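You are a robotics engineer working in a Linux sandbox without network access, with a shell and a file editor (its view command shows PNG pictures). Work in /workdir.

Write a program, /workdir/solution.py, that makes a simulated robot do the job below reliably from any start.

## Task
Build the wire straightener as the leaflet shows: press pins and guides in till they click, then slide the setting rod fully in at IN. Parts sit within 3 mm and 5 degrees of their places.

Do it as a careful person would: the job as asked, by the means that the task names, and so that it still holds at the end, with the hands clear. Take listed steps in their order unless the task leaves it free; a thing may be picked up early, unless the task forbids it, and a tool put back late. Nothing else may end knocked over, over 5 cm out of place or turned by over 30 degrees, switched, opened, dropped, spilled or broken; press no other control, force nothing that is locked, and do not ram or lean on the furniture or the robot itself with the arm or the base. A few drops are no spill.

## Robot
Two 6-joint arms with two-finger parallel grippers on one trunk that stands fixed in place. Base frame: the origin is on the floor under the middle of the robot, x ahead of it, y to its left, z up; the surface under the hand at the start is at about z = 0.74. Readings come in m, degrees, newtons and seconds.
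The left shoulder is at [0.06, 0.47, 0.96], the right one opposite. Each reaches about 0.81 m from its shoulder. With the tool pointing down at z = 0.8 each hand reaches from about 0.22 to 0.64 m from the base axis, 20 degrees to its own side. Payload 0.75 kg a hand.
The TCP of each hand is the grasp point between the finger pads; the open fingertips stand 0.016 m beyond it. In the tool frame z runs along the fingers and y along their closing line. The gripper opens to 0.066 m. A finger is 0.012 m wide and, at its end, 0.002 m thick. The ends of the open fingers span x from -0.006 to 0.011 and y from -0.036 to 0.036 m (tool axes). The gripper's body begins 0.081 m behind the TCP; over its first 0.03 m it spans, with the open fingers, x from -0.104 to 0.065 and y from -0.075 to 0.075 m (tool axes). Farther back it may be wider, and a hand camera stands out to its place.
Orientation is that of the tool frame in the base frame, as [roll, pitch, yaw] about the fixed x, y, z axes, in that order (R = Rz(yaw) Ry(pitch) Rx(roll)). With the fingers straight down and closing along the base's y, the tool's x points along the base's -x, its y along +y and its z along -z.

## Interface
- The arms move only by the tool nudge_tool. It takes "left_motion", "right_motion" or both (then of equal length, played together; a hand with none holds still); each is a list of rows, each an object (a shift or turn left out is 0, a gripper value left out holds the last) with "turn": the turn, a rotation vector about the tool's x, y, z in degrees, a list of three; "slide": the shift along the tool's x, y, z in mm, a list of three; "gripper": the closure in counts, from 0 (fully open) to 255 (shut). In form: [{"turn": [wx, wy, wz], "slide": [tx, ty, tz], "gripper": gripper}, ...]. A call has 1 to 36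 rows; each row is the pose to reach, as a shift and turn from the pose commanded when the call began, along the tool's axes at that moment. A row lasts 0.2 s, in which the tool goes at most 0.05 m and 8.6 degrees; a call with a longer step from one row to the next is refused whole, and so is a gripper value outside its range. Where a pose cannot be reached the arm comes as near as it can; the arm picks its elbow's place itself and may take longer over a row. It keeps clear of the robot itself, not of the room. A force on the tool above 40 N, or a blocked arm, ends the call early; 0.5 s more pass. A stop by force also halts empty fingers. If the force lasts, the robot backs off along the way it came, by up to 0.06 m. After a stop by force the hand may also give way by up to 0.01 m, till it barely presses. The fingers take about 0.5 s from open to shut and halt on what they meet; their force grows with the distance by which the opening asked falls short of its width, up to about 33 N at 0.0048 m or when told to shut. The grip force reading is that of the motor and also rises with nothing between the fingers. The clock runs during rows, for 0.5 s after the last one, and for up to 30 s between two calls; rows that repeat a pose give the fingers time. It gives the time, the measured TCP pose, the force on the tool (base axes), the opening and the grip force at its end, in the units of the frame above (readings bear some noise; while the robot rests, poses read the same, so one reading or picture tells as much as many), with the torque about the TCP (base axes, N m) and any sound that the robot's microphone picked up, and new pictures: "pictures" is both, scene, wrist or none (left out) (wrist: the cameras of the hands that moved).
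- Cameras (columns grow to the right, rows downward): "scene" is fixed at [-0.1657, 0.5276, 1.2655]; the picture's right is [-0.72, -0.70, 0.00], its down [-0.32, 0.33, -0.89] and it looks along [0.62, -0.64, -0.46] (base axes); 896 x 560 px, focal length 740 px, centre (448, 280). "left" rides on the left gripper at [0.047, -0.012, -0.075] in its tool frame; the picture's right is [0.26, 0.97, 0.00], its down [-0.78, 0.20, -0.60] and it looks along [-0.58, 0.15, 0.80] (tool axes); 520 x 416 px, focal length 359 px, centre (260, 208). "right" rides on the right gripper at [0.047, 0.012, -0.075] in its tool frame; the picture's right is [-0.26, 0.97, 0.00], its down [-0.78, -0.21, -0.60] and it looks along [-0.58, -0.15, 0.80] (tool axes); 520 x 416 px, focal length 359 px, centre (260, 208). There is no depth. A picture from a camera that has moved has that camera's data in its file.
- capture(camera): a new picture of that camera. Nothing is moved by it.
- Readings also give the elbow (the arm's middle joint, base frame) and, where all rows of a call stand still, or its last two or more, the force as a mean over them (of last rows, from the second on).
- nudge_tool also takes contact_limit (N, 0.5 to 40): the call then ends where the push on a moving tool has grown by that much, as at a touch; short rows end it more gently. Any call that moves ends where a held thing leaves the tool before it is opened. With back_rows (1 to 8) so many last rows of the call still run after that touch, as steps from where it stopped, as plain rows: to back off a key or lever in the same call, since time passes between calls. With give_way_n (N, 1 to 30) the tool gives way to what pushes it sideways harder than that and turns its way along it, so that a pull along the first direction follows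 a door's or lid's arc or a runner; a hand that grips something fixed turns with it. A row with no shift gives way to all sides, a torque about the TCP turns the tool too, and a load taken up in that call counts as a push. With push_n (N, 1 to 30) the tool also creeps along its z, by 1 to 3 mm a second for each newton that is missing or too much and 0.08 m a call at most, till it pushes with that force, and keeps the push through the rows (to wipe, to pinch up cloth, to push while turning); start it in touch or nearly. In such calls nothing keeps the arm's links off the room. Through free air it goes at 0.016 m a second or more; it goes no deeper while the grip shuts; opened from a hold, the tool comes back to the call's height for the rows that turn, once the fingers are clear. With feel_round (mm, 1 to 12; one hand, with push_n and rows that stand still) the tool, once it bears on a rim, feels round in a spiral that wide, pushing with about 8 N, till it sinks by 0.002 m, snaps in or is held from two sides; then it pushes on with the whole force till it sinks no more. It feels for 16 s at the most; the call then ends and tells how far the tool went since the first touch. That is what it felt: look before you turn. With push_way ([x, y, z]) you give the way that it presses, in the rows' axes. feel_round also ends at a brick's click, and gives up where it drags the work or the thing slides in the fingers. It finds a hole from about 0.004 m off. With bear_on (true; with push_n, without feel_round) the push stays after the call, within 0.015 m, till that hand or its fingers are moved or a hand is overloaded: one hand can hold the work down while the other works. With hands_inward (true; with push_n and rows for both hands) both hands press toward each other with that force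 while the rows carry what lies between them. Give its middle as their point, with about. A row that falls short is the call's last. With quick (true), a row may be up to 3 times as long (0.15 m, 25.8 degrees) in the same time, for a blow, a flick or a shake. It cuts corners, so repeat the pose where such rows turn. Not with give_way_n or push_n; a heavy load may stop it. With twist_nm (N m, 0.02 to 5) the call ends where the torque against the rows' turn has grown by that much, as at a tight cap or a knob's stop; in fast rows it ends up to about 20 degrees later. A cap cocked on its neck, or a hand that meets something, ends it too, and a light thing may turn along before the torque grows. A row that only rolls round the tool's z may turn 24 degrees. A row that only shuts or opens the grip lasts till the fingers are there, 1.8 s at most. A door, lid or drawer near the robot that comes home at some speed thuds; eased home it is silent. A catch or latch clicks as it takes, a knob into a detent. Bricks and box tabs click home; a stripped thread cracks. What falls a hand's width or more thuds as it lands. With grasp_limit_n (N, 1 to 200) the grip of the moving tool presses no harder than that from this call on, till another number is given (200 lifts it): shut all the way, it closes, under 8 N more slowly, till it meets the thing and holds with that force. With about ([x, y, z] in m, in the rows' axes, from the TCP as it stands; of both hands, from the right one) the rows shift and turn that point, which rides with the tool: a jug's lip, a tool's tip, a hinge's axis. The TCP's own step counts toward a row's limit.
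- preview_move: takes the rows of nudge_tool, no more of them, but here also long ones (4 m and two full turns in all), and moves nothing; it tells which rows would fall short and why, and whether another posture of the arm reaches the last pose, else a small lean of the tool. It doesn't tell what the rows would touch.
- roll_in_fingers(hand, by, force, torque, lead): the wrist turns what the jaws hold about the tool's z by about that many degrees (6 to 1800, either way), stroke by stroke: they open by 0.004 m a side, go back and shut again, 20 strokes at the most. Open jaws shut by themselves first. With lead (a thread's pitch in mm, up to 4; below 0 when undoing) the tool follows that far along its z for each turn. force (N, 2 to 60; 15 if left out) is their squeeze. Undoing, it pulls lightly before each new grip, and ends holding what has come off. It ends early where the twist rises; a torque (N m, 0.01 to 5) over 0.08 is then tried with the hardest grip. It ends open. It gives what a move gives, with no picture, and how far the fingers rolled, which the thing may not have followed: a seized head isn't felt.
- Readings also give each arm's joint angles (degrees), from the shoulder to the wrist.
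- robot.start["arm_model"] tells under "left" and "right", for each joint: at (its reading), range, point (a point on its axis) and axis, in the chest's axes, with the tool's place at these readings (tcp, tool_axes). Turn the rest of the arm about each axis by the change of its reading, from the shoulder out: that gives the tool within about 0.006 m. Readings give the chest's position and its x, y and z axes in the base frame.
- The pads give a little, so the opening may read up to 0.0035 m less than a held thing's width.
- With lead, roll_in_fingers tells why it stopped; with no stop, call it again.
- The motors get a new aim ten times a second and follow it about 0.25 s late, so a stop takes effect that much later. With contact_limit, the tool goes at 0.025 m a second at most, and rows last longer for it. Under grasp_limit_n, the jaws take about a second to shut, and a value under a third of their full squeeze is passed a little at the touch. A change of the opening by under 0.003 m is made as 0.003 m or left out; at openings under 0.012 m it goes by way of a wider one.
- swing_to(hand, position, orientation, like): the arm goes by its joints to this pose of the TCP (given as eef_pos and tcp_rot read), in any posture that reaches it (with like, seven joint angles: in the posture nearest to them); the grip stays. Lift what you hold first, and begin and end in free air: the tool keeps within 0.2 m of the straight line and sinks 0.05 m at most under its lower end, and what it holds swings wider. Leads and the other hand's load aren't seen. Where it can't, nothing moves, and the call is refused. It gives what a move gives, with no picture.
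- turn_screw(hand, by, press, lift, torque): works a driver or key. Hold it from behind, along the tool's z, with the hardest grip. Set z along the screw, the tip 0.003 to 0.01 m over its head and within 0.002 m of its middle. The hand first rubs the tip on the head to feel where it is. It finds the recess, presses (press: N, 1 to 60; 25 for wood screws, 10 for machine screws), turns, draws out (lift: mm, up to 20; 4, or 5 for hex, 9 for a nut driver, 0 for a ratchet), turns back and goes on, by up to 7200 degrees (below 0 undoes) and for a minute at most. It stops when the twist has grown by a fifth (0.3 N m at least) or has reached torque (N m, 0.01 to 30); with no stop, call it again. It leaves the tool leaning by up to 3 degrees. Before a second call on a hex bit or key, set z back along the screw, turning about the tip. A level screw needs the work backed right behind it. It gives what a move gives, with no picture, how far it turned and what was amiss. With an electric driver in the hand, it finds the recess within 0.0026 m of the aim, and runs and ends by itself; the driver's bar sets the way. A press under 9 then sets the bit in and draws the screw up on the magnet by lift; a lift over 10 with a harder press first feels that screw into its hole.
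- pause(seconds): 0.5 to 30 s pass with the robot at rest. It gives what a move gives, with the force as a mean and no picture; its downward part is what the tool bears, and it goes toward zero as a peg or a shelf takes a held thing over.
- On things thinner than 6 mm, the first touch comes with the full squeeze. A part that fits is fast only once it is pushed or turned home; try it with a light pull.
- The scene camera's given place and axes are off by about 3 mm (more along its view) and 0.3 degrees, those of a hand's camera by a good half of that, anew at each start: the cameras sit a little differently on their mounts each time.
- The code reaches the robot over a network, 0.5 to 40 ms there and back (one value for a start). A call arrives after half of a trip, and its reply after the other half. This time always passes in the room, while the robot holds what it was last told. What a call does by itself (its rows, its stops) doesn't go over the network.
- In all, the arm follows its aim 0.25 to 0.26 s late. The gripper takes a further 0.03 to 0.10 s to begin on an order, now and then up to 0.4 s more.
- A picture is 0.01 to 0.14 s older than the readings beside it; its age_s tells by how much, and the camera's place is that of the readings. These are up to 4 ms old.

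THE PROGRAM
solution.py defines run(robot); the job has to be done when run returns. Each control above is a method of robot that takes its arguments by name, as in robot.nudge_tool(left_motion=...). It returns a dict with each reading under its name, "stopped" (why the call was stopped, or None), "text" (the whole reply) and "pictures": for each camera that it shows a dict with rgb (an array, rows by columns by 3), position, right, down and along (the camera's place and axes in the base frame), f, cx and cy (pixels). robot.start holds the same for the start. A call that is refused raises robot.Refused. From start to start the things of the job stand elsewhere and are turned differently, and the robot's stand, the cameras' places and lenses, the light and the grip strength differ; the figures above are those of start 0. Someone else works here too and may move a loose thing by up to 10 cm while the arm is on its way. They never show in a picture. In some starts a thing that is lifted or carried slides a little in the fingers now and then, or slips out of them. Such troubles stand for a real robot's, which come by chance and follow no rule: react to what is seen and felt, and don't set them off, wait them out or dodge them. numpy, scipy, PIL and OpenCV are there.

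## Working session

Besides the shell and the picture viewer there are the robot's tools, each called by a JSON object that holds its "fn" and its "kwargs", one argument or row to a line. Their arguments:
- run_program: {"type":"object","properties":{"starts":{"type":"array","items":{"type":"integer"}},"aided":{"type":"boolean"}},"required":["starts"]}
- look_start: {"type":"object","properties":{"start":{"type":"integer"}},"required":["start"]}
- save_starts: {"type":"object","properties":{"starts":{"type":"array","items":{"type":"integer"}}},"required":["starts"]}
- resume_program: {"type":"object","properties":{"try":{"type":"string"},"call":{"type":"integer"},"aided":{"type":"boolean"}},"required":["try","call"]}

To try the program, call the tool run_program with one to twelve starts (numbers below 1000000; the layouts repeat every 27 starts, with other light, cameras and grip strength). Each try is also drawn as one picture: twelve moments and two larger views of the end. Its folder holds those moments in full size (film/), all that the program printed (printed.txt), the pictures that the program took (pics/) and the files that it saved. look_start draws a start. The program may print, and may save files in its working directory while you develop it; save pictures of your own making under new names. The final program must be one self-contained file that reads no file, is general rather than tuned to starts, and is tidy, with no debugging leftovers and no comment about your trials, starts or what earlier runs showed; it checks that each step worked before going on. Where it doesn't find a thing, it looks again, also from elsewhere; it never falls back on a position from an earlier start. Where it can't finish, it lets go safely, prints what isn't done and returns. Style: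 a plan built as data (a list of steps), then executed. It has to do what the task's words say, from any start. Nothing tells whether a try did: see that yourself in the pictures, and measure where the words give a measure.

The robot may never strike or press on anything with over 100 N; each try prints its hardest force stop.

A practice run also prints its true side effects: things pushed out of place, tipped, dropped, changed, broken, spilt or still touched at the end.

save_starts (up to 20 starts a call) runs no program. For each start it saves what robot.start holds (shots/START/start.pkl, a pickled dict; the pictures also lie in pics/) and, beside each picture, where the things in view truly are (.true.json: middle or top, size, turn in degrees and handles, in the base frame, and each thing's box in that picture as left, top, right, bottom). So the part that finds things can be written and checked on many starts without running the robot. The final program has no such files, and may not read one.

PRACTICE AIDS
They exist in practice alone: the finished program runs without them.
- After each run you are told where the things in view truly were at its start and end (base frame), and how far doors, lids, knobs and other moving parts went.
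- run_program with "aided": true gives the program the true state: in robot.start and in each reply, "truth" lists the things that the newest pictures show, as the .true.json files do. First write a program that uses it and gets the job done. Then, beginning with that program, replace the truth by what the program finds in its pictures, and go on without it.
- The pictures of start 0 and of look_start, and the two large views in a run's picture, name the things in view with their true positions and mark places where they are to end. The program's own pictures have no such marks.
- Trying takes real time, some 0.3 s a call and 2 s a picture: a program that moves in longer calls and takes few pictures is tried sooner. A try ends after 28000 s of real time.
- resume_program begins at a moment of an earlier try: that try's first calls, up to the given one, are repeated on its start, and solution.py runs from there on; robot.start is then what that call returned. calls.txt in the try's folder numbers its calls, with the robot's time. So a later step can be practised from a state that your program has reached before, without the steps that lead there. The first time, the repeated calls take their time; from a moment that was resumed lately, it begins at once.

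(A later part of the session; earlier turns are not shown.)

View /workdir/dbg/a.png

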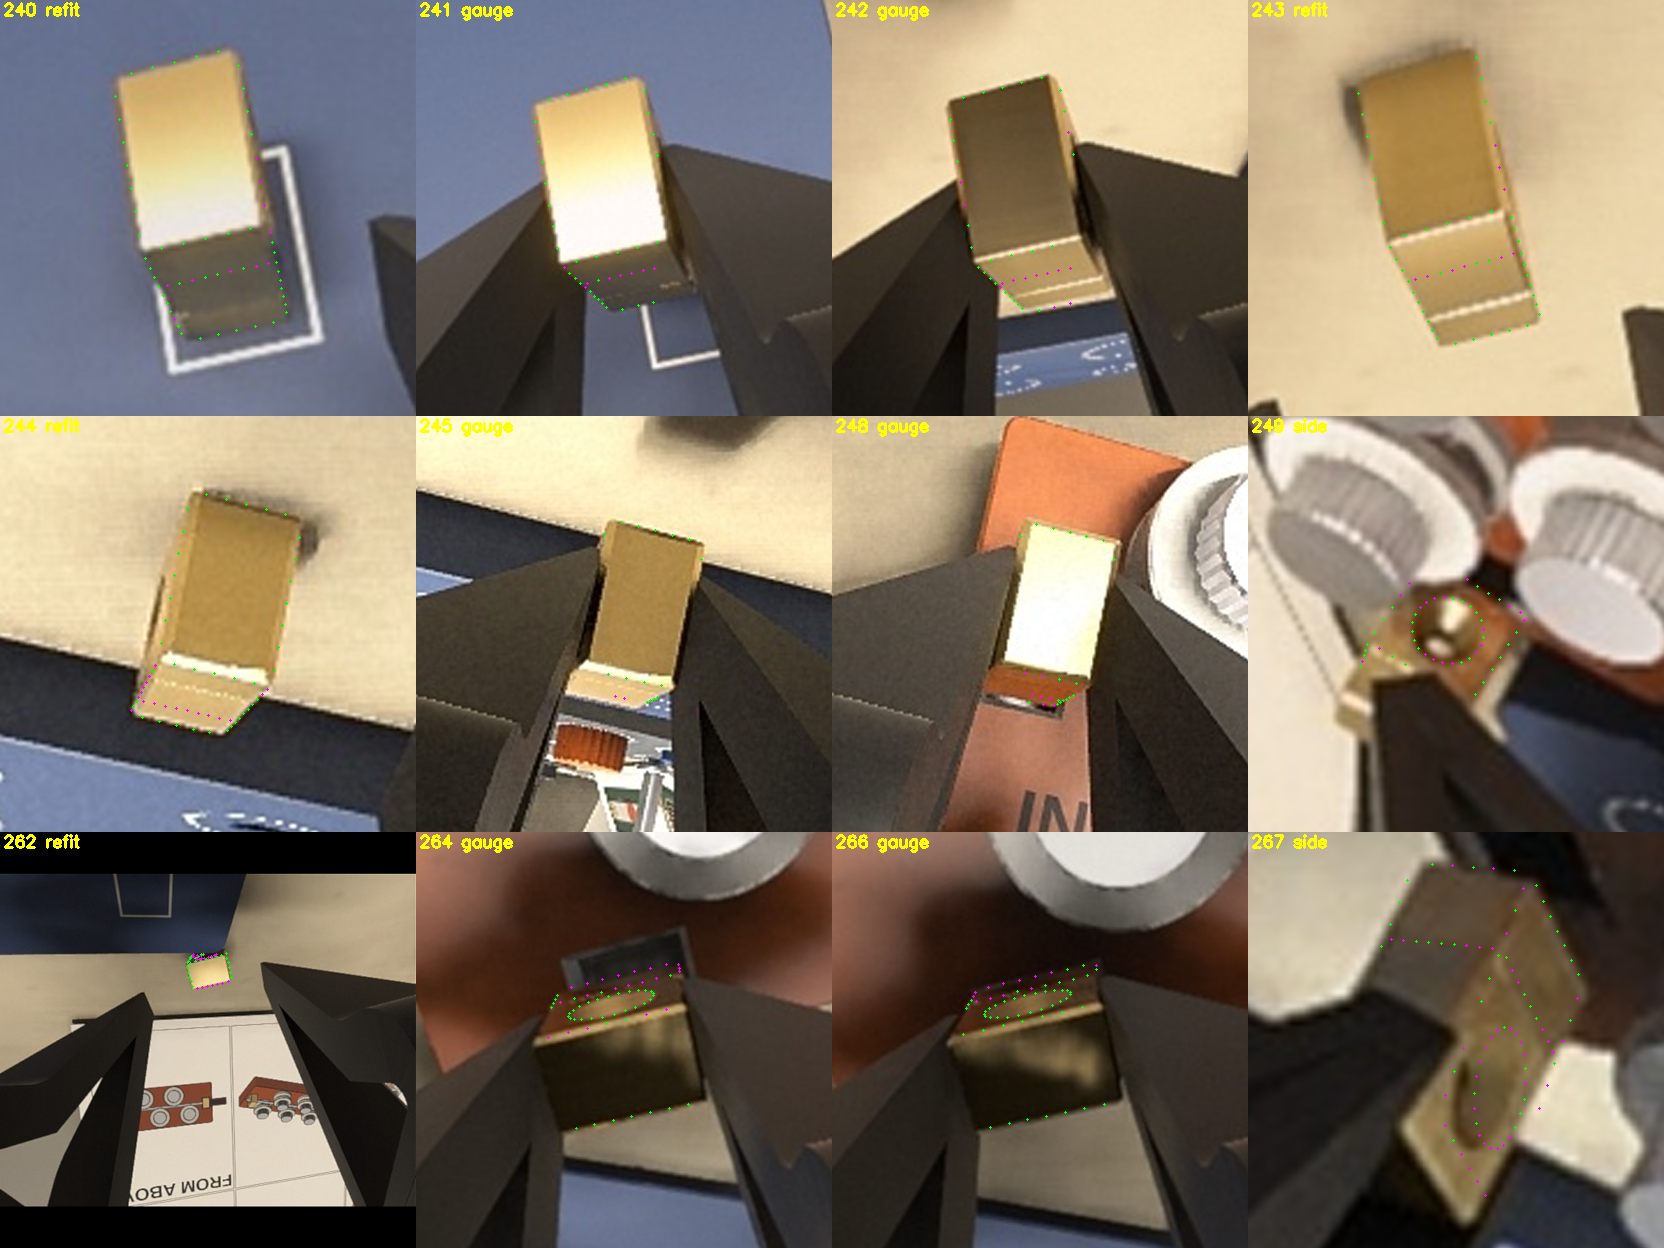

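```bash
cd /workdir; wc -l src/*.py; ls runs | tail -20; cat src/z_run.py
```

```text
   223 src/a_geometry.py
   184 src/b_arm.py
   213 src/c_view.py
   108 src/d_calib.py
   284 src/e_models.py
   221 src/f_motion.py
    73 src/g_survey.py
   301 src/h_find.py
   417 src/i_grips.py
   164 src/k_eyes.py
   493 src/m_work.py
   211 src/z_run.py
  2892 total
022_start15
022_start17
022_start18
022_start19
022_start21
022_start22
022_start23
022_start24
022_start26
022_start31
023_start108
023_start109
023_start110
023_start111
023_start113
023_start115
023_start116
023_start118
023_start125
023_start128


# ------------------------------------------------------------------ the job

MOST_MOVES = 24   # for one seat, with those that mend setbacks


@dataclass(eq=False)
class Step:
    words: str
    action: Callable   # makes one move for a seat, or for the step if it has no seats
    seats: list = ()


class Builder(Fitter):
    """Works through the steps and mends what goes wrong."""

    def __init__(self, robot):
        super().__init__(robot)
        self.done = set()        # the finished steps among those without seats
        self.moves = Counter()   # made for each seat, or step without seats
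        self.tugged = []         # the pins by which the bed was drawn since they were last pressed

    def prepare(self, step):
        self.survey()
        self.done.add(step)

    def make_room(self, step):
        move = self.planner.clearing()
        if move:
            self.make(move)
        else:
            self.done.add(step)

    def make(self, move):
        """Picks a part up; tells whether it is still in hand and bound for the bed."""
        log('MOVE', move.thing.model.name, move.arm.hand, move.thing.place, 'final' if move.stop is None else place_of(move.stop), 'worth %.1f' % move.worth, 'tilt %.0f' % angle_between((move.thing.pose @ move.approach)[:3, Z], -UP), 't %.0f' % self.rig.reply['time_s'])  #DBG
        self.pick(move)
        if move.stop is not None:
            self.put_down(move.stop)
        return move.stop is None

    def fetch(self, seat):
        """Makes one move toward a seat; tells whether its part is in hand now."""
        stretch = seat.model in (GUIDE, ROD) and self.planner.awkward(seat) and self.planner.haul()
        if stretch:
            self.haul(*stretch)
            return False
        return self.make(self.planner.plan(seat))

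    def haul(self, move, beds):
        """Draws the bed over the bench by one of its pins."""
        log('HAUL', move.arm.hand, self.scene.bed.place, heading(self.scene.bed.pose[:3, X]), '->', place_of(beds[-1]), heading(beds[-1, :3, X]))  #DBG
        arm = self.grasp(move, lambda pin, view: self.follow_bed(view)).arm
        grip = invert(self.scene.bed.pose) @ arm.tool()
        self.tugged.append(move.thing)
        self.rig.track(arm, moved(beds @ grip, 2.0 * UP))
        self.scene.move_bed(arm.tool() @ invert(grip))
        self.let_go(arm, move.width + 12.0)
        self.find_bed()
        log('  hauled', self.scene.bed.place, heading(self.scene.bed.pose[:3, X]))  #DBG

    def stand_in(self, seat):
        """One move for an upright part; one that will not be pressed home is taken out again."""
        thing = self.scene.fitted.get(seat)
        if thing is None:
            if self.fetch(seat):
                self.set_in(seat)
                self.park(self.other(self.rig.working))
        elif self.presses[thing] >= 3:
            self.scene.forget(thing)
            self.scene.loose.append(thing)
        elif not self.press(seat):
            raise Setback("the %s was not heard to go home" % seat.model.name)

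    def confirm(self, step):
        """Presses the tugged pins again, and others too while fewer clicks have held than there are pins and guides."""
        fitted = self.scene.fitted
        seats = [seat for seat in GUIDES[::-1] + PINS if seat in fitted]
        due = [seat for seat in seats
               if fitted[seat] in self.tugged or (self.rig.clicks < len(seats) and self.moves[step, seat] < 2)]
        if due:
            seat = min(due, key=lambda seat: self.moves[step, seat] + 2 * (fitted[seat] in self.clicked))
            self.moves[step, seat] += 1
            self.tugged = [pin for pin in self.tugged if pin is not fitted[seat]]
            self.press(seat)
        else:
            self.done.add(step)

    def slide_in(self, seat):
        """One move for the rod."""
        thing = self.scene.fitted.get(seat)
        if thing is None:
            if self.fetch(seat):
                self.thread(seat)
        elif self.presses[thing] >= 3 or self.scene.left(seat) > seat.way[1]:
            self.slide_anew(seat)
        else:
            self.push_home(seat)

    def find_bed(self):
        """Looks for the bed from several sides, and all over the bench if need be; gives close pictures of it."""
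        scene, before = self.scene, self.scene.bed.place
        views = self.pictures_of(before, 3)
        if not scene.refind_bed(views) and not scene.refind_bed(self.tour(scene.middle)):
            raise Setback("the bed is not to be seen")
        return self.pictures_of(scene.bed.place, 3) if length(scene.bed.place - before) > 30.0 else views

    def audit(self, views, goal):
        """Checks what stands in the bed without having clicked, and whether a part has fallen into the goal."""
        scene, views = self.scene, self.anchored(views)
        guess = None
        if isinstance(goal, Seat) and goal not in scene.fitted and goal.model is not ROD:
            guess = scene.fitted[goal] = Thing(goal.model, scene.bed.pose @ goal.pose @ shift(z=goal.way[0]))
        for seat, thing in reversed(list(scene.fitted.items())):
            if (seat.clicks and seat in scene.seated) or any(top.under is seat for top in scene.fitted):
                continue
            found = self.measure(seat, views)
            if found.support < 0.55 and thing is not guess:
                astray = fit(seat.model, found.pose, views, BY_SEAT, self.screens(thing), draws=1200)
                log('  ASTRAY', np.array(seat.stance(invert(self.scene.bed.pose) @ astray.pose)), '%.2f %d' % (astray.support, astray.count))  #DBG
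                found = astray if astray.support > max(0.6, found.support + 0.1) and astray.count > 60 else found
            if found.support > (0.62 if thing is guess else 0.48) and found.count > 25:
                scene.loose = [other for other in scene.loose
                               if other.model is not seat.model or length(other.place - place_of(found.pose)) > 12.0]
                self.judge(seat, found.pose)
            elif found.count > 40 or seat not in scene.seated:
                scene.forget(thing)

    def review(self, views, *area):
        """Brings the map of the loose parts up to date; tells whether none is lost."""
        scene = self.scene
        scene.weed(views)
        if scene.missing(ROD):
            scene.stand = scene.find_block(STAND, views, BENCH) or scene.stand
            scene.find_rod(views)
        Search(scene, views, *area).run()
        log('REVIEW missing', [scene.missing(model) for model in KIT], 'bed', scene.bed.place, heading(scene.bed.pose[:3, X]))  #DBG
        return not any(map(scene.missing, KIT))

    def recover(self, setback, goal):
        """Comes clear after a setback and looks about, farther afield if something is lost."""
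        scene, missing = self.scene, isinstance(setback, Missing)
        place, *views = setback.args if missing else [self.rig.working.point(PAD)]
        self.planner.shunned += [] if missing else self.aimed
        self.aimed = []
        self.come_clear()
        if not any(map(parked, self.arms)):
            self.park_both()
        close = self.find_bed()
        self.audit(close, goal)
        views += close + (self.pictures_of(place, 3) if length((place - scene.bed.place)[:2]) > 70.0 else [])
        if not self.review(views, place, 140.0, 0.7):
            self.review(views + self.tour(scene.middle), scene.middle, 400.0)

    def pending(self, plan):
        """What is left of the steps: a seat that is begun comes first, then the far before the near."""
        def rank(seat):
            return (seat not in self.scene.fitted, -(self.scene.bed.pose @ seat.pose)[X, 3]) if self.scene else ()

        done = self.done | (self.scene.seated if self.scene else set())
        return [(step, goal) for step in plan for goal in sorted(step.seats, key=rank) or [step] if goal not in done]

    def execute(self, plan):
        """Works through the steps, going back to any that has come undone."""
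        setback = None
        while self.pending(plan):
            step, goal = self.pending(plan)[0]
            self.moves[goal] += 1
            if self.moves[goal] > (MOST_MOVES if self.scene else 3):
                break
            try:
                if setback and self.scene:
                    self.recover(setback, goal)
                else:
                    CHECKPOINT(self, goal)  #DBG
                    step.action(self, goal)
                setback = None
            except Setback as trouble:
                log('SETBACK', type(trouble).__name__, trouble.args[0])  #DBG
                setback = trouble

    def withdraw(self):
        """Leaves both hands empty and clear."""
        for _ in range(3):
            with suppress(Setback):
                if self.scene:
                    self.come_clear()
                return self.park_both()


PLAN = [Step("map the bench", Builder.prepare),
        Step("move parts away that the work would hem in", Builder.make_room),
        Step("set the five bushes into the bed", Builder.stand_in, BUSHES),
        Step("put a roller on each bush", Builder.stand_in, ROLLERS),
        Step("press the five axle pins in till they click", Builder.stand_in, PINS),
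        Step("press the two wire guides in till they click", Builder.stand_in, GUIDES),
        Step("make sure that all pins and guides have clicked", Builder.confirm),
        Step("slide the setting rod fully in at IN", Builder.slide_in, [WIRE_PATH]),
        Step("make sure that the rod has lifted no pin or guide", Builder.confirm)]


def run(robot):
    builder = Builder(robot)
    builder.execute(PLAN)
    builder.withdraw()
    left = Counter(step for step, _ in builder.pending(PLAN))
    for step, count in left.items():
        print("Not done: %s%s." % (step.words, " (%d left)" % count if len(step.seats) > 1 else ""))
    if not left:
        print("The wire straightener is built.")
```

```bash
cd /workdir; cat src/f_motion.py
```

```text
# ------------------------------------------------------------------ motion

REST = np.array([0.0, 1.0, 0.35, 0.0, 0.1, 0.0])       # a joint rests this far past its command
DRAG = np.array([0.13, 0.8, 0.35, 0.22, 0.22, 0.25])   # and trails by this much when it moves
STIFFNESS = np.array([1.5, 4.7, 5.0, 0.175, 2.0, 0.18])    # N m per degree
MOST_TRIM = np.maximum(1.5 / STIFFNESS, 0.5)
SHOULDER = np.eye(6)[1]
ROW_SHIFT, ROW_TURN, CALL_ROWS = 48.0, 8.3, 36


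def strides(poses):
    """The share of the longest allowed row that each step between poses takes."""
    steps = untwist(invert(poses[:-1]) @ poses[1:])
    return np.maximum(length(steps[:, :3]) / ROW_SHIFT, length(steps[:, 3:]) / ROW_TURN)


def resampled(path, places):
    """Postures at fractional places along a list of postures."""
    return np.stack([np.interp(places, np.arange(len(path)), column) for column in np.transpose(path)], -1)


def densely(path, count=12):
    return resampled(path, np.linspace(0, len(path) - 1, count * (len(path) - 1) + 1))


class Rig:
    """The robot's controls, driven by joint angles with their sag and friction allowed for."""

    def __init__(self, robot):
        self.robot = robot
        self.arms = [Arm(hand, robot.start) for hand in ("left", "right")]
        self.working = self.arms[0]   # the arm that moved last
        self.clicks = 0               # of parts going home, less those of parts coming out again
        self.note(robot.start)

    def hear(self, reply):
        sounds = " ".join(text for text in reply.get("text", "").splitlines() if text.startswith("heard"))
        self.clicks += sounds.count("snap") - sounds.count("pop")
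        return reply

    def note(self, reply):
        self.reply = self.hear(reply)
        for arm in self.arms:
            arm.joints = arm.nominal_joints(read_pose(reply, arm.hand))
            arm.opening = 1000.0 * reply[arm.hand + "_gripper_width"]
        return reply

    def call(self, control, **arguments):
        try:
            return self.note(control(**arguments))
        except self.robot.Refused as refusal:
            raise Setback(str(refusal)) from refusal

    def swing(self, arm, q):
        """Goes through free air to a posture, which also makes the command known again."""
        pose = arm.nominal(q - REST)
        angles = Rotation.from_matrix(pose[:3, :3]).as_euler("xyz", degrees=True)
        self.call(self.robot.swing_to, hand=arm.hand, position=(place_of(pose) / 1000.0).tolist(),
                  orientation=angles.tolist(), like=np.insert(q - REST, 2, 0.0).tolist())
        arm.command, arm.reckoned = q - REST, 0

    def resync(self, arm):
        """Sets the command anew where it may have drifted from what was reckoned."""
        if arm.reckoned > 8:
            with suppress(Setback):
                self.swing(arm, arm.joints)

    def play(self, arm, commands, opening=None, picture=False):
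        """Sends joint commands, one to a row."""
        self.working = arm
        for first in range(0, len(commands), CALL_ROWS):
            chunk = commands[first:first + CALL_ROWS]
            steps = untwist(invert(arm.nominal(arm.command)) @ arm.nominal(chunk))
            rows = [{"slide": step[:3].tolist(), "turn": step[3:].tolist()} for step in steps]
            if opening is not None:
                for row in rows:
                    row["gripper"] = int(round(255 * np.clip(1 - opening / OPEN, 0, 1)))
            pictures = "wrist" if picture and first + CALL_ROWS >= len(commands) else "none"
            reply = self.call(self.robot.nudge_tool, pictures=pictures, **{arm.hand + "_motion": rows})
            if reply["stopped"] or "out of reach" in reply["text"]:
                arm.command, arm.reckoned = arm.joints.copy(), np.inf
                raise Setback(reply["stopped"] or "the %s arm fell short" % arm.hand)
            arm.command, arm.reckoned = chunk[-1].copy(), arm.reckoned + 1
        return reply

    def steer(self, arm, commands, pace=1.0, rests=0, **options):
        """Plays a way of joint commands, starting and ending gently."""
        if np.isnan(commands).any():
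            raise Setback("out of reach")
        way = densely(np.vstack([arm.command, commands]), 8)
        along = np.concatenate([[0], np.cumsum(strides(arm.nominal(way)) + 1e-6)])
        count = int(np.ceil(along[-1] / (0.95 * pace) + 0.8))
        speeds = np.minimum(1.0, 0.6 * np.minimum(np.arange(count) + 1, count - np.arange(count)))
        places = np.interp(np.cumsum(speeds) / speeds.sum() * along[-1], along, np.arange(len(way)))
        return self.play(arm, resampled(way, np.append(places, [len(way)] * rests)), **options)

    def follow(self, arm, path, trim=0.0, **options):
        """Moves along a list of postures."""
        way = densely(np.vstack([arm.joints, path]), 4)
        direction = np.clip(np.diff(way, axis=0) * 4 / 0.3, -1, 1)
        return self.steer(arm, way[1:] - REST + DRAG * direction + trim, **options)

    def glide(self, arm, pose, pace=0.3, **options):
        """Moves the tool along a straight line."""
        start = arm.tool()
        path = arm.joints_for(start @ twist(np.linspace(0.25, 1, 4)[:, None] * untwist(invert(start) @ pose)))
        return self.follow(arm, path, pace=pace, **options)

    def track(self, arm, poses, trim=0.0):
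        """Glides from pose to pose, making up on each leg for what the last one missed; gives that trim."""
        for pose in poses:
            self.glide(arm, pose, 0.15, trim=trim)
            trim = np.clip(trim + 0.6 * (arm.joints_for(pose) - arm.joints), -MOST_TRIM - 0.6 * SHOULDER, MOST_TRIM)
            log('    track', (invert(pose) @ arm.tool() @ shift(3, 0, 10))[:3, 3] - [3, 0, 10], trim, self.reply[arm.hand + '_ft_force'])  #DBG
        return trim

    def creep(self, arm, change):
        """Turns joints by small angles, first taking up the play that their friction leaves."""
        lag, edge = arm.joints - arm.command - REST, -DRAG * np.sign(change)
        step = np.where(lag * edge > 0, change, change + lag - 0.7 * edge)
        self.steer(arm, arm.command + np.where(change == 0, 0.0, step))

    def settle(self, arm, pose, point, tolerance, rounds=4):
        """Corrects till a point of the tool is within a tolerance of its goal; gives the miss in tool axes."""
        for left in range(rounds, -1, -1):
            miss = carry(invert(pose), arm.point(point)[None])[0] - point
            log('    settle', miss)  #DBG
            if not left or (abs(miss) < tolerance).all() or length(miss) > 9.0:
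                return miss
            change = arm.joints_for(pose) - arm.joints
            self.creep(arm, change * (abs(change) * np.maximum(length(arm.speeds(point).T), 0.5) > 0.4))

    def hover(self, arm, pose, point):
        """Goes to the posture for a pose, with the shoulder holding a point of the tool a little above it."""
        q = arm.joints_for(pose)
        q[1] += 10.0 / arm.speeds(point)[Z, 1]
        self.follow(arm, q[None], pace=0.15)

    def aim(self, arm, pose, point, tolerance):
        """Brings a hovering point of the tool onto the arc along which the shoulder lowers it to its goal."""
        for _ in range(12):
            speeds = arm.speeds(point)
            arc = speeds[:, 1] / speeds[Z, 1]
            miss = carry(pose, point[None])[0] - arm.point(point)
            level, aside = (speeds - np.outer(arc, speeds[Z]))[:2], (miss - arc * miss[Z])[:2]
            change = (arm.joints_for(pose) - arm.joints) * (1 - SHOULDER)
            log('    aim', aside, '%.1f %.1f' % (miss[Z], abs(change).max()))  #DBG
            if miss[Z] > -1.8:
                change = SHOULDER * (5.0 + miss[Z]) / speeds[Z, 1]
            elif length(aside) > 2.5 or abs(change).max() > 1.8:
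                change[1] = max(0.0, 4.0 + miss[Z] - speeds[Z] @ change) / speeds[Z, 1]
            elif length(aside) > tolerance:
                effort, change = np.array([3, 0, 3, 1, 1]), np.zeros(6)
                pair = min(([3, 4], [0, 4], [2, 3], [0, 2]),
                           key=lambda pair: length(np.linalg.lstsq(level[:, pair], aside)[0] * effort[pair]))
                change[pair] = np.linalg.lstsq(level[:, pair], aside)[0]
            else:
                return
            self.creep(arm, change * (abs(change) * np.maximum(length(speeds.T), 1.0) > 0.25))

    def sink(self, arm, point, height):
        """Lowers a point of the tool by the shoulder alone, till it is down to a height or bears lightly."""
        command = arm.joints - REST
        command[1] = max(command[1], arm.command[1])
        for _ in range(18):
            self.play(arm, command + np.outer([0.11, 0.22], SHOULDER))
            command = arm.command
            left, lag = arm.point(point)[Z] - height, command[1] + REST[1] - DRAG[1] - arm.joints[1]
            log('    sink %.1f lag %.2f' % (left, lag))  #DBG
            if left < 0.0 or lag > (0.2 if left < 5.0 else 0.5):
                break

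    def push(self, arm, pose, point, force):
        """Presses down with a point of the tool, which is held up at about the given pose."""
        q, lower = arm.joints_for(moved(pose, np.outer([0, -8], UP)))
        torques = -force * arm.speeds(point)[Z] * np.degrees(0.001)
        self.steer(arm, q - REST + torques / STIFFNESS + 0.8 * DRAG * np.clip((lower - q) / 0.4, -1, 1), pace=0.2)

    def bear_down(self, arm, pose, point, depth, forces):
        """Takes a point of the tool straight down from a pose, harder as it stalls; gives how far it sank.

        Ends at the depth, at a click, or where the point slides off to one side.
        """
        start, clicks, forces = carry(pose, point[None])[0], self.clicks, list(forces)
        gone = arm.point(point) - start
        while forces and 0.5 - gone[Z] < depth and length(gone[:2]) < 6.0 and self.clicks == clicks:
            self.push(arm, moved(pose, max(gone[Z] - 3.0, -depth) * UP), point, forces[0])
            before, gone = gone, arm.point(point) - start
            log('    bear', forces[0], gone, self.reply[arm.hand + '_ft_force'])  #DBG
            if before[Z] - gone[Z] < 0.8:
                forces.pop(0)
        return -gone[Z]

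    def relax(self, arm):
        """Takes the strain out of the joints, so that the hand stays put when it lets go."""
        self.steer(arm, arm.joints - REST + 0.3 * DRAG * SHOULDER)

    def grip(self, arm, opening):
        """Opens or shuts the fingers and waits for them."""
        if abs(arm.opening - opening) > 1.5:
            self.play(arm, arm.command[None], opening)

    def capture(self, camera):
        return self.hear(self.robot.capture(camera=camera))

    def hand_view(self, arm, reply=None):
        """The picture of a hand's camera, from a reply or taken anew."""
        reply = reply or self.capture(arm.hand)
        return self.framed(View(reply["pictures"][arm.hand], arm.camera(), arm))

    def scene_view(self, pose, reply=None):
        reply = reply or self.capture("scene")
        return self.framed(View(reply["pictures"]["scene"], pose))

    def framed(self, view):
        for arm in self.arms:
            solids = arm.solids()
            view.blockers += solids[:4] if arm is view.arm else solids
        return view
```

```bash
cd /workdir; cat src/i_grips.py
```

```text
# ------------------------------------------------------------------ seats and grips

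@dataclass(eq=False)
class Seat:
    """A place in the bed, which its part enters against the place's z."""
    model: Model
    pose: np.ndarray
    depth: float          # from where the part first meets the seat
    way: tuple            # distances from home at which the hand holds the part; at the first it lets go
    leeway: float         # up to which distance from home a part counts as being there
    under: object = None  # the seat that has to be filled before

    @property
    def clicks(self):
        return self.model in (PIN, GUIDE)

    @property
    def lift(self):
        return 20.0 + self.depth * self.pose[Z, Z]

    def stance(self, pose):
        """A part's distance from home, its miss at the seat's mouth and its tilt, from its pose in the bed."""
        local = invert(self.pose) @ pose
        mouth = self.model.shape.points[:, Z].min() + self.depth
        crossing = place_of(local) + local[:3, Z] * (mouth - local[Z, 3]) / local[Z, Z]
        return local[Z, 3], length(crossing[:2]), angle_between(local[:3, Z], UP)


BUSHES = [Seat(BUSH, shift(x, y, 6.0), 4.0, (0.0,), 2.2) for x, y in HOLES]
ROLLERS = [Seat(ROLLER, bush.pose @ shift(z=1.5), 16.0, (2.0,), 2.8, bush) for bush in BUSHES]
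PINS = [Seat(PIN, roller.under.pose, 30.0, (9.0,), 1.8, roller) for roller in ROLLERS]
GUIDES = [Seat(GUIDE, shift(x, 0.0, 3.0), 10.0, (3.5,), 1.2) for x in SLOTS]
WIRE_PATH = Seat(ROD, shift(-100.0, 0.0, 7.5) @ turn(Y, -90), 178.0, (42.0, 100.0, 156.0, 212.0), 2.0)


@dataclass
class Grips:
    """Poses of the tool in a part's frame, and the turns that leave the part looking the same."""
    poses: np.ndarray
    widths: np.ndarray
    worth: np.ndarray
    seating: np.ndarray   # what a grip is worth for setting the part into the bed
    symmetries: np.ndarray


# Where a part may sit on the pads (tool x and z), and what that is worth.
PAD_PLACES = np.array([(3, 10, 0), (3, 12, -0.6), (3, 13.5, -1.0), (-0.5, 12, -2.5), (6.5, 12, -2.5)])
PAD = np.array([3.0, 0.0, 10.0])
FINGERTIP = lattice((-2.0, 8.5), (-2.0, 2.0), (16.0,))
NO = -np.inf
LIFT = 30.0
AWKWARD = 2.0   # with no better grip at a seat, the bed is moved

# Levels of care: the least worth of a grip, and the margin to obstacles (mm) and to the joints' ends (degrees).
CHOOSY, MAKESHIFT, TIGHT = (-1.5, 1.5), (NO, 1.5), (NO, -0.5)


def pinches(width, frame=np.eye(4), tilts=range(-180, 180, 15), worth=0.0, best=None):
    """Grips that close along the frame's y; with a best tilt they serve for seating too."""
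    tilt, place = combinations(tilts, range(len(PAD_PLACES)))
    x, z, firmness = PAD_PLACES[place].T
    seating = np.full(len(tilt), NO) if best is None else worth + firmness - abs(tilt - best) / 25.0
    return [frame @ turn(Y, 180 - tilt) @ shift(-x, 0.0, -z), np.full(len(tilt), width), worth + firmness, seating]


def from_above(width, lowest, frame=np.eye(4), worth=0.0):
    """Grips for seating, which keep the fingertips at a height in the part's frame."""
    poses, *rest = pinches(width, frame, range(-55, 61, 5), worth, 0.0)
    return [shift(z=lowest - carry(poses, FINGERTIP)[..., Z].min(-1)) @ poses, *rest]


def grips(spin, flips, *families):
    spins, flip = combinations(np.arange(0, 360, spin), flips)
    return Grips(*map(np.concatenate, zip(*families)), turn(X, flip) @ turn(Z, spins))


ACROSS = (-120, -105, -90, -75, 75, 90, 105, 120)
ENDWISE = turn(X, 90)
GRIPS = {
    BUSH: grips(10, (0, 180), from_above(16, -2.5), from_above(16, 2.0, worth=-2),
                pinches(16, tilts=ACROSS), pinches(20, ENDWISE, [0])),
    ROLLER: grips(10, (0, 180), from_above(34, -6.5), pinches(34, tilts=ACROSS),
                  pinches(34, shift(z=5), range(-45, 46, 15), -2), pinches(15, ENDWISE @ shift(z=9), [0])),
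    PIN: grips(10, (0,), from_above(21.6, 10.5), pinches(21.6, shift(z=15), ACROSS),
               pinches(10, shift(z=-3), ACROSS + (-135, 135)), pinches(40, ENDWISE, [0]),
               pinches(10, shift(z=15) @ ENDWISE @ shift(z=11.5), [0], -2)),
    GUIDE: grips(180, (0,), pinches(26.4, ENDWISE), pinches(26.4, shift(y=4) @ ENDWISE, range(-175, 180, 10), -2), *[
        family for width, frame in ((17.6, turn(Z, 0)), (12, turn(Z, 90))) for family in (
            from_above(width, 1.0, frame), from_above(width, 5.0, frame, -2), pinches(width, frame),
            pinches(width, frame @ shift(z=7), worth=-2), pinches(width, frame @ shift(z=-7), worth=-2))]),
    ROD: grips(10, (0,), pinches(13, shift(z=3), range(-105, -34, 5), best=-65.0),
               pinches(13, tilts=range(-135, 136, 15)))}
SKEWS = shift(*PAD) @ twist(np.pad(lattice((0, -18, 18), [0], (0, -18, 18)), ((0, 0), (3, 0)))) @ shift(*-PAD)


def levelled(model, pose):
    """A round part's pose, spun so that its y is level."""
    if model is GUIDE:
        return pose
    axis = pose[:3, Z]
    return shift(*place_of(pose)) @ turn(Z, heading(axis)) @ turn(Y, angle_between(axis, UP))


def ease(arm, tools, lift, margin):
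    """How easily the arm takes each tool pose and lifts from it; NO where it cannot."""
    worth = np.where(tools[..., Z, Z] < -0.45, 3.0, NO)
    for rise in (0.0, lift):
        open_ = worth > NO
        q = arm.joints_for(moved(tools[open_], rise * UP))
        liking = np.minimum(arm.leeway(q) / 4, 3.0 - abs(q[:, 3]) / 40)   # the forearm's roll is soft
        worth[open_] = np.where(arm.can_take(q, margin), np.minimum(worth[open_], liking), NO)
    return worth


@dataclass
class Move:
    """One hand takes a part to a pose."""
    worth: float
    arm: Arm
    thing: Thing
    approach: np.ndarray   # the tool in the part's frame as the fingers shut
    held: np.ndarray       # the part in the tool's frame after that
    width: float
    stop: np.ndarray       # where the part is put down on its way; None if it goes into the bed


# ------------------------------------------------------------------ planning

class Planner:
    """Chooses parts, hands and grips."""

    def __init__(self, arms, scene):
        self.arms, self.scene = arms, scene
        self.least, self.margin = CHOOSY
        self.shunned = []   # arms with tool poses that led to a setback

    def rate(self, arm, tools, widths, obstacles, lift):
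        """Ease of each tool pose plus the room that the hand has there; NO where it does not fit."""
        worth = ease(arm, tools, lift, self.margin)
        widths = np.broadcast_to(widths, worth.shape)
        for width in np.unique(widths):
            for rise, extra, least, weight in ((1.5, 4, self.margin, 0.8), (1.5, 12, NO, 0.4), (15, 4, self.margin, 0.2)):
                chosen = (worth > NO) & (widths == width)
                gaps = arm.gaps(moved(tools[chosen], rise * UP), width + extra, obstacles, 5.0)
                worth[chosen] += np.where(gaps > least, weight * np.clip(gaps, 0, 5), NO)
        for pose in (pose for owner, pose in self.shunned if owner is arm):
            alike = tools[..., :3, Z] @ pose[:3, Z] + abs(tools[..., :3, Y] @ pose[:3, Y]) > 1.85
            worth[alike & (length(place_of(tools) - place_of(pose)) < 25)] -= 4.0 if self.least == NO else np.inf
        return worth

    def along(self, arm, way, local, widths, lift):
        """The worth of tool poses in a part's frame all along a way: its poses, each with the things to ignore."""
        worth = np.full(local.shape[:-2], np.inf)
        widths = np.broadcast_to(widths, worth.shape)
        for pose, *without in way:
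            open_ = worth > NO
            obstacles = self.scene.near(place_of(pose), 200.0, *without)
            worth[open_] = np.minimum(worth[open_], self.rate(arm, pose @ local[open_], widths[open_], obstacles, lift))
        return worth

    def options(self, arm, model, way, chosen=True, lift=LIFT, skew=np.eye(4), extra=0.0):
        """Each grip's worth on a part that goes a way, and the tool's pose in the part's frame."""
        table = GRIPS[model]
        local = table.symmetries @ table.poses[:, None] @ skew
        chosen = chosen & (table.worth > self.least)
        worth = np.full(local.shape[:2], NO)
        worth[chosen] = self.along(arm, way, local[chosen], table.widths[chosen, None] + extra, lift)
        return worth.max(1), local[np.arange(len(local)), worth.argmax(1)]

    def picks(self, thing):
        """For each arm, the options on a loose part; a guide also squares itself in fingers that come askew."""
        clearance = self.scene.clearance(thing)
        thing.pose = moved(levelled(thing.model, thing.pose), -clearance * (abs(clearance) < 2.5) * UP)
        way = [(thing.pose, thing)]
        picks = {arm: self.options(arm, thing.model, way) for arm in self.arms}
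        if thing.model is GUIDE and self.least == NO:
            for (arm, (worth, local)), skew in product(picks.items(), SKEWS[1:]):
                other, askew = self.options(arm, GUIDE, way, skew=skew, extra=4.0)
                better = other - 4.0 > worth
                worth[better], local[better] = other[better] - 4.0, askew[better]
        return picks

    def way_into(self, seat):
        return [(self.scene.bed.pose @ seat.pose @ shift(z=left),) for left in seat.way]

    def seatings(self, seat):
        """For each arm, each grip's worth at a seat."""
        table, way = GRIPS[seat.model], self.way_into(seat)
        blocked = seat.model.shape.gaps(way[0][0] @ shift(z=np.arange(0, max(seat.way[-1], seat.depth) + 8, 8)),
                                        self.scene.solids(*self.scene.work())).min() < (4.0 if seat.model is ROD else 0.5)
        return {arm: table.seating + self.options(arm, seat.model, way, (table.seating > NO) & (not blocked), seat.lift)[0]
                for arm in self.arms}

    def direct(self, thing, picks, seatings, stop=None):
        moves, table = [], GRIPS[thing.model]
        for arm, (worth, local) in picks.items():
            best = np.argmax(worth + seatings[arm])
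            moves.append(Move(worth[best] + seatings[arm][best], arm, thing, local[best],
                              invert(table.poses[best]), table.widths[best], stop))
        return max(moves, key=lambda move: move.worth)

    def delivery(self, arm, part, width, way, lift=LIFT):
        """The best turn of a part in hand, of those that leave it the same, for going a way; None if none does."""
        turns = GRIPS[part.model].symmetries
        for self.least, self.margin in (MAKESHIFT, TIGHT):
            worth = self.along(arm, way, turns @ invert(part.pose), width, lift)
            if worth.max() > NO:
                return turns[worth.argmax()]
        return None

    def free_spots(self, *without):
        """Level places with room around them, and how much."""
        scene = self.scene
        spots = scene.middle + lattice(np.arange(-200, 201, 10), np.arange(-300, 301, 10), [0])
        spots[:, Z] = scene.ground(spots)
        room = np.where(scene.ours(spots, 45.0) & np.isin(spots[:, Z], (BENCH, TRAY_TOP))
                        & (scene.ground(spots[:, None] + square(24, 24)) == spots[:, Z:]).all(1), 60.0, 0.0)
        for solid in scene.solids(*without):
            higher = solid.corners[:, Z].max() > spots[:, Z] + 1
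            room[higher] = np.minimum(room[higher], solid.distance(spots[higher] + 10 * UP))
        for socket in carry(scene.trays[1].pose, np.pad(PIN_SOCKETS, ((0, 0), (0, 1)))):
            room[length(spots - socket) < 30] = 0.0
        chosen = []
        for k in np.argsort(-room)[:np.count_nonzero(room > 26)]:
            if (length(spots[chosen] - spots[k]) > 35).all():
                chosen.append(k)
        return spots[chosen], room[chosen]

    def has_room(self, model, poses, *without):
        """Which poses leave a part clear of other things, with all of it over one top and away from the bench's edge."""
        points = carry(poses, model.shape.points[::3])
        grounds = self.scene.ground(points)
        return ((grounds == grounds[:, :1]).all(-1) & self.scene.ours(points, 15.0).all(-1)
                & (model.shape.gaps(moved(poses, 3.0 * UP), self.scene.solids(*without), 2.0) > 1.0))

    def stops(self, model, spots, *without):
        """For each steady way to lie: that pose, level poses at the spots to carry it, and their spots."""
        for height, tilt, roll, period in model.rests:
            if tilt != 180 and (model is not PIN or tilt):
                spot, yaw = combinations(np.arange(len(spots)), np.arange(0, period, 20))
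                places = shift(*spots[spot].T) @ turn(Z, yaw)
                rest = shift(z=height) @ turn(Y, tilt) @ turn(Z, roll)
                fits = self.has_room(model, places @ rest, *without)
                yield rest, places[fits], spot[fits]

    def prospects(self, model, rest, stops, worths):
        """For each stop, roughly the best that some arm makes of it with the grips it may use."""
        table = GRIPS[model]
        floor = [box((-500, 500), (-500, 500), (-50, 0))]
        best = np.full(len(stops), NO)
        for arm, worth in worths.items():
            kinds, spins = combinations(np.flatnonzero(worth > NO), np.arange(len(table.symmetries)))
            tools = rest @ table.symmetries[spins] @ table.poses[kinds]
            fine = tools[:, Z, Z] < -0.45
            for width in np.unique(table.widths[kinds]):
                chosen = fine & (table.widths[kinds] == width)
                fine[chosen] = arm.gaps(tools[chosen], width + 8, floor, 1.0) > 0.3
            ranked = np.flatnonzero(fine)[np.argsort(-worth[kinds[fine]])]
            ranked = ranked[::1 + len(ranked) * len(stops) // 30000]
            if ranked.size:
                ways = ease(arm, stops[:, None] @ tools[ranked], LIFT, self.margin) + worth[kinds[ranked]]
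                best = np.maximum(best, ways.max(1))
        return best

    def by_way_of_stop(self, thing, picks, seatings=None):
        """The move to a place on the bench, from where the part can be seated if that is asked for."""
        model, table = thing.model, GRIPS[thing.model]
        spots, room = self.free_spots(thing)
        firsts = {arm: worth + table.worth for arm, (worth, _) in picks.items()}
        stops = []
        for rest, places, spot in self.stops(model, spots, thing):
            worth = self.prospects(model, rest, places, firsts) + room[spot] / 15
            worth -= length(spots[spot] - thing.place) / 200 + 5.0 * (model in (BUSH, ROLLER)) * (rest[Z, Z] < 0.5)
            if seatings is not None:
                fine = worth > NO
                worth[fine] += self.prospects(model, rest, places[fine], seatings)
            for k in np.unique(spot[worth > NO]):
                best = np.argmax(np.where(spot == k, worth, NO))
                stops.append((worth[best], places[best] @ rest))
        moves = []
        for rough, stop in sorted(stops, key=lambda pair: -pair[0])[:12]:
            there = {arm: self.options(arm, model, [(stop, thing)], (firsts[arm] > NO) | (
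                seatings is not None and seatings[arm] > NO)) for arm in self.arms}
            move = self.direct(thing, picks, {arm: table.worth + there[arm][0] for arm in self.arms}, stop)
            onward = 0.0 if seatings is None else self.direct(thing, there, seatings).worth
            move.worth = (move.worth + onward + rough) / 3
            moves += [move] if move.worth > NO else []
            if len(moves) == 3:
                break
        return max(moves, key=lambda move: move.worth, default=None)

    def toward(self, seat):
        """Moves that take a part to a seat: straight there, by one stop, by two."""
        seatings, table = self.seatings(seat), GRIPS[seat.model]
        if max(worth.max() for worth in seatings.values()) == NO:
            return
        picks = {thing: self.picks(thing) for thing in self.scene.loose if thing.model is seat.model}
        move = max((self.direct(thing, picks[thing], seatings) for thing in picks), key=lambda move: move.worth)
        yield move if move.worth > NO else None
        firsts = {thing: max(worth.max() for worth, _ in picks[thing].values()) for thing in picks}
        things = [thing for thing in sorted(picks, key=firsts.get, reverse=True) if firsts[thing] > NO]
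        for thing in things:
            yield self.by_way_of_stop(thing, picks[thing], seatings)
        steep = np.where(table.seating > table.worth - 1.85, table.worth, NO)
        for thing in things if self.least == NO else ():
            yield self.by_way_of_stop(thing, picks[thing], dict.fromkeys(self.arms, steep))

    def plan(self, seat):
        """The next move toward filling a seat, if need be one that takes another part out of the way."""
        wanted = np.array([thing.place for thing in self.scene.loose if thing.model is seat.model])
        if not len(wanted):
            raise Missing(self.scene.bed.place)
        strays = [thing for thing in self.scene.loose if self.scene.ground(thing.place[None])[0] == BED_TOP]
        for self.least, self.margin in (CHOOSY, MAKESHIFT, TIGHT):
            moves = chain((self.by_way_of_stop(stray, self.picks(stray)) for stray in strays), self.toward(seat))
            move = next(filter(None, moves), None)
            if move:
                return move
        for other in self.scene.loose:
            if other.model not in (seat.model, ROD) and length(wanted - other.place).min() < 70:
                move = self.by_way_of_stop(other, self.picks(other))
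                if move:
                    return move
        raise Setback("no grip takes a %s to its seat" % seat.model.name)

    def clearing(self):
        """A move for a part by the bed that no grip could take once the bed has filled up, or None."""
        scene, (self.least, self.margin) = self.scene, MAKESHIFT
        for thing in scene.loose:
            if thing.model is not ROD and scene.bed.solids[0].distance(thing.place) < 90:
                picks, fitted = self.picks(thing), scene.fitted
                scene.fitted = {seat: Thing(seat.model, scene.bed.pose @ seat.pose) for seat in BUSHES
                                + ROLLERS * (thing.model is not BUSH) + PINS * (thing.model in (PIN, GUIDE))}
                hemmed = max(worth.max() for worth, _ in self.picks(thing).values()) == NO
                move = self.by_way_of_stop(thing, picks) if hemmed else None
                scene.fitted = fitted
                if move:
                    return move
        return None

    def any_stop(self, arm, part, width):
        """The nearest pose on the bench in which the hand can leave the part that it holds."""
        spots, _ = self.free_spots()
        as_held = shift(*-place_of(arm.tool() @ part.pose)) @ arm.tool() @ part.pose
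        as_held = moved(as_held, -carry(as_held, part.model.shape.points)[:, Z].min() * UP)
        spots = spots[np.argsort(length(spots - arm.point(PAD)))]
        lying, turns = [places @ rest for rest, places, _ in self.stops(part.model, spots)], GRIPS[part.model].symmetries
        as_held = moved(as_held, spots)
        for drop, stops in product((0.0, 3.0, 6.0), lying + [as_held[self.has_room(part.model, as_held)]]):
            stops = moved(stops, drop * UP)
            for stop in stops[(ease(arm, stops[:, None] @ turns @ invert(part.pose), LIFT, 4.0) > NO).any(-1)][:40]:
                if self.delivery(arm, part, width, [(stop,)]) is not None:
                    return stop
        raise Setback("there is no place to put the %s down" % part.model.name)

    def regrip(self, thing, way):
        """The best grip on a part that stands in the bed, for taking it along a way."""
        table, (self.least, self.margin) = GRIPS[thing.model], MAKESHIFT
        picks = {arm: self.options(arm, thing.model, way, table.seating > NO, 20.0) for arm in self.arms}
        return self.direct(thing, picks, dict.fromkeys(self.arms, table.seating))

    def presser(self, seat):
        """The arm, the tool's pose and its point with which the shut fingertips best press a part toward home."""
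        thing, (self.least, self.margin) = self.scene.fitted[seat], MAKESHIFT
        tilt, lean, spin = combinations(np.arange(0, 61, 10), np.arange(0, 360, 20), np.arange(0, 360, 20))
        local = turn(Z, lean) @ turn(Y, 180 - tilt) @ turn(Z, spin)
        heights = carry(local, FINGERTIP)[..., Z]
        low = np.exp(heights.min(-1, keepdims=True) - heights)
        tips = low @ FINGERTIP / low.sum(-1, keepdims=True)
        local = shift(z=seat.model.shape.points[:, Z].max()) @ local @ shift(*-tips.T)
        way, tools, worth = [(thing.pose, thing), (self.scene.bed.pose @ seat.pose, thing)], thing.pose @ local, []
        for arm in self.arms:
            q = arm.joints_for(tools)
            twisting = np.cross(arm.frames(q)[1][:, :3, Z], tools[:, :3, Z]) @ thing.pose[:3, Z]   # the forearm's roll
            worth.append(self.along(arm, way, local, 0.0, LIFT) - tilt / 8
                         - np.nan_to_num(4.0 * abs(twisting) + abs(q - arm.joints).max(-1) / 100))
        if np.max(worth) == NO:
            raise Setback("the %s cannot be pressed" % thing.model.name)
        hand, best = divmod(np.argmax(worth), len(tools))
        return self.arms[hand], tools[best], tips[best]

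    def awkward(self, seat):
        """Whether the bed stands so that a seat is hard to get at."""
        self.least, self.margin = CHOOSY
        return max(worth.max() for worth in self.seatings(seat).values()) < AWKWARD

    def handy_pose(self):
        """The nearest pose for the bed, in the open between the trays, at which no empty seat is awkward."""
        scene, ends = self.scene, np.array([place_of(seat.pose) for seat in GUIDES])
        fixed = [solid for thing in scene.trays + [scene.stand, scene.leaflet] for solid in thing.solids]
        spots = scene.middle + lattice(np.arange(10, 80, 5), np.arange(-30, 31, 5), [12])
        room = np.min([solid.distance(spots) for solid in fixed], 0)
        x, y, _ = spots[np.argmax(np.minimum(room, 104) + 0.05 * room - 0.1 * spots[:, X])]
        nearer, yaw = combinations((0, 20), (-90, -75, -105, 55, 70, 120))
        poses = flat_pose(x - nearer, y, BED_TOP, yaw)
        ways = length(carry(poses, ends) - carry(scene.bed.pose, ends)).max(-1) + 20.0 * (yaw > 0)
        for k in np.argsort(ways):
            trial = Planner(self.arms, scene.imagined(poses[k]))
            if BED.shape.gaps(poses[k:k + 1], fixed)[0] > 12.0 and not any(
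                    trial.awkward(seat) for seat in GUIDES + [WIRE_PATH] if seat not in scene.fitted):
                return poses[k]
        return poses[0]

    def haul(self):
        """A grip on an end pin and the bed's poses for a stretch toward the handy pose; None if there is none."""
        scene, goal = self.scene, self.handy_pose()
        motion = untwist(invert(scene.bed.pose) @ goal)
        pins = {scene.fitted[seat]: seat for seat in (PINS[0], PINS[-1])}
        ways = {pin: length(place_of(goal @ seat.pose) - pin.place) for pin, seat in pins.items()}
        for pin in sorted(pins, key=ways.get, reverse=True):
            beds = scene.bed.pose @ twist(np.outer(np.linspace(0.2, 1, 5), motion) * min(1.0, 50.0 / ways[pin]))
            move = self.regrip(pin, [(pin.pose, pin)] + [(bed @ pins[pin].pose, *scene.work()) for bed in beds])
            if ways[pin] > 12.0 and move.worth > NO:
                return move, beds
        return None
```

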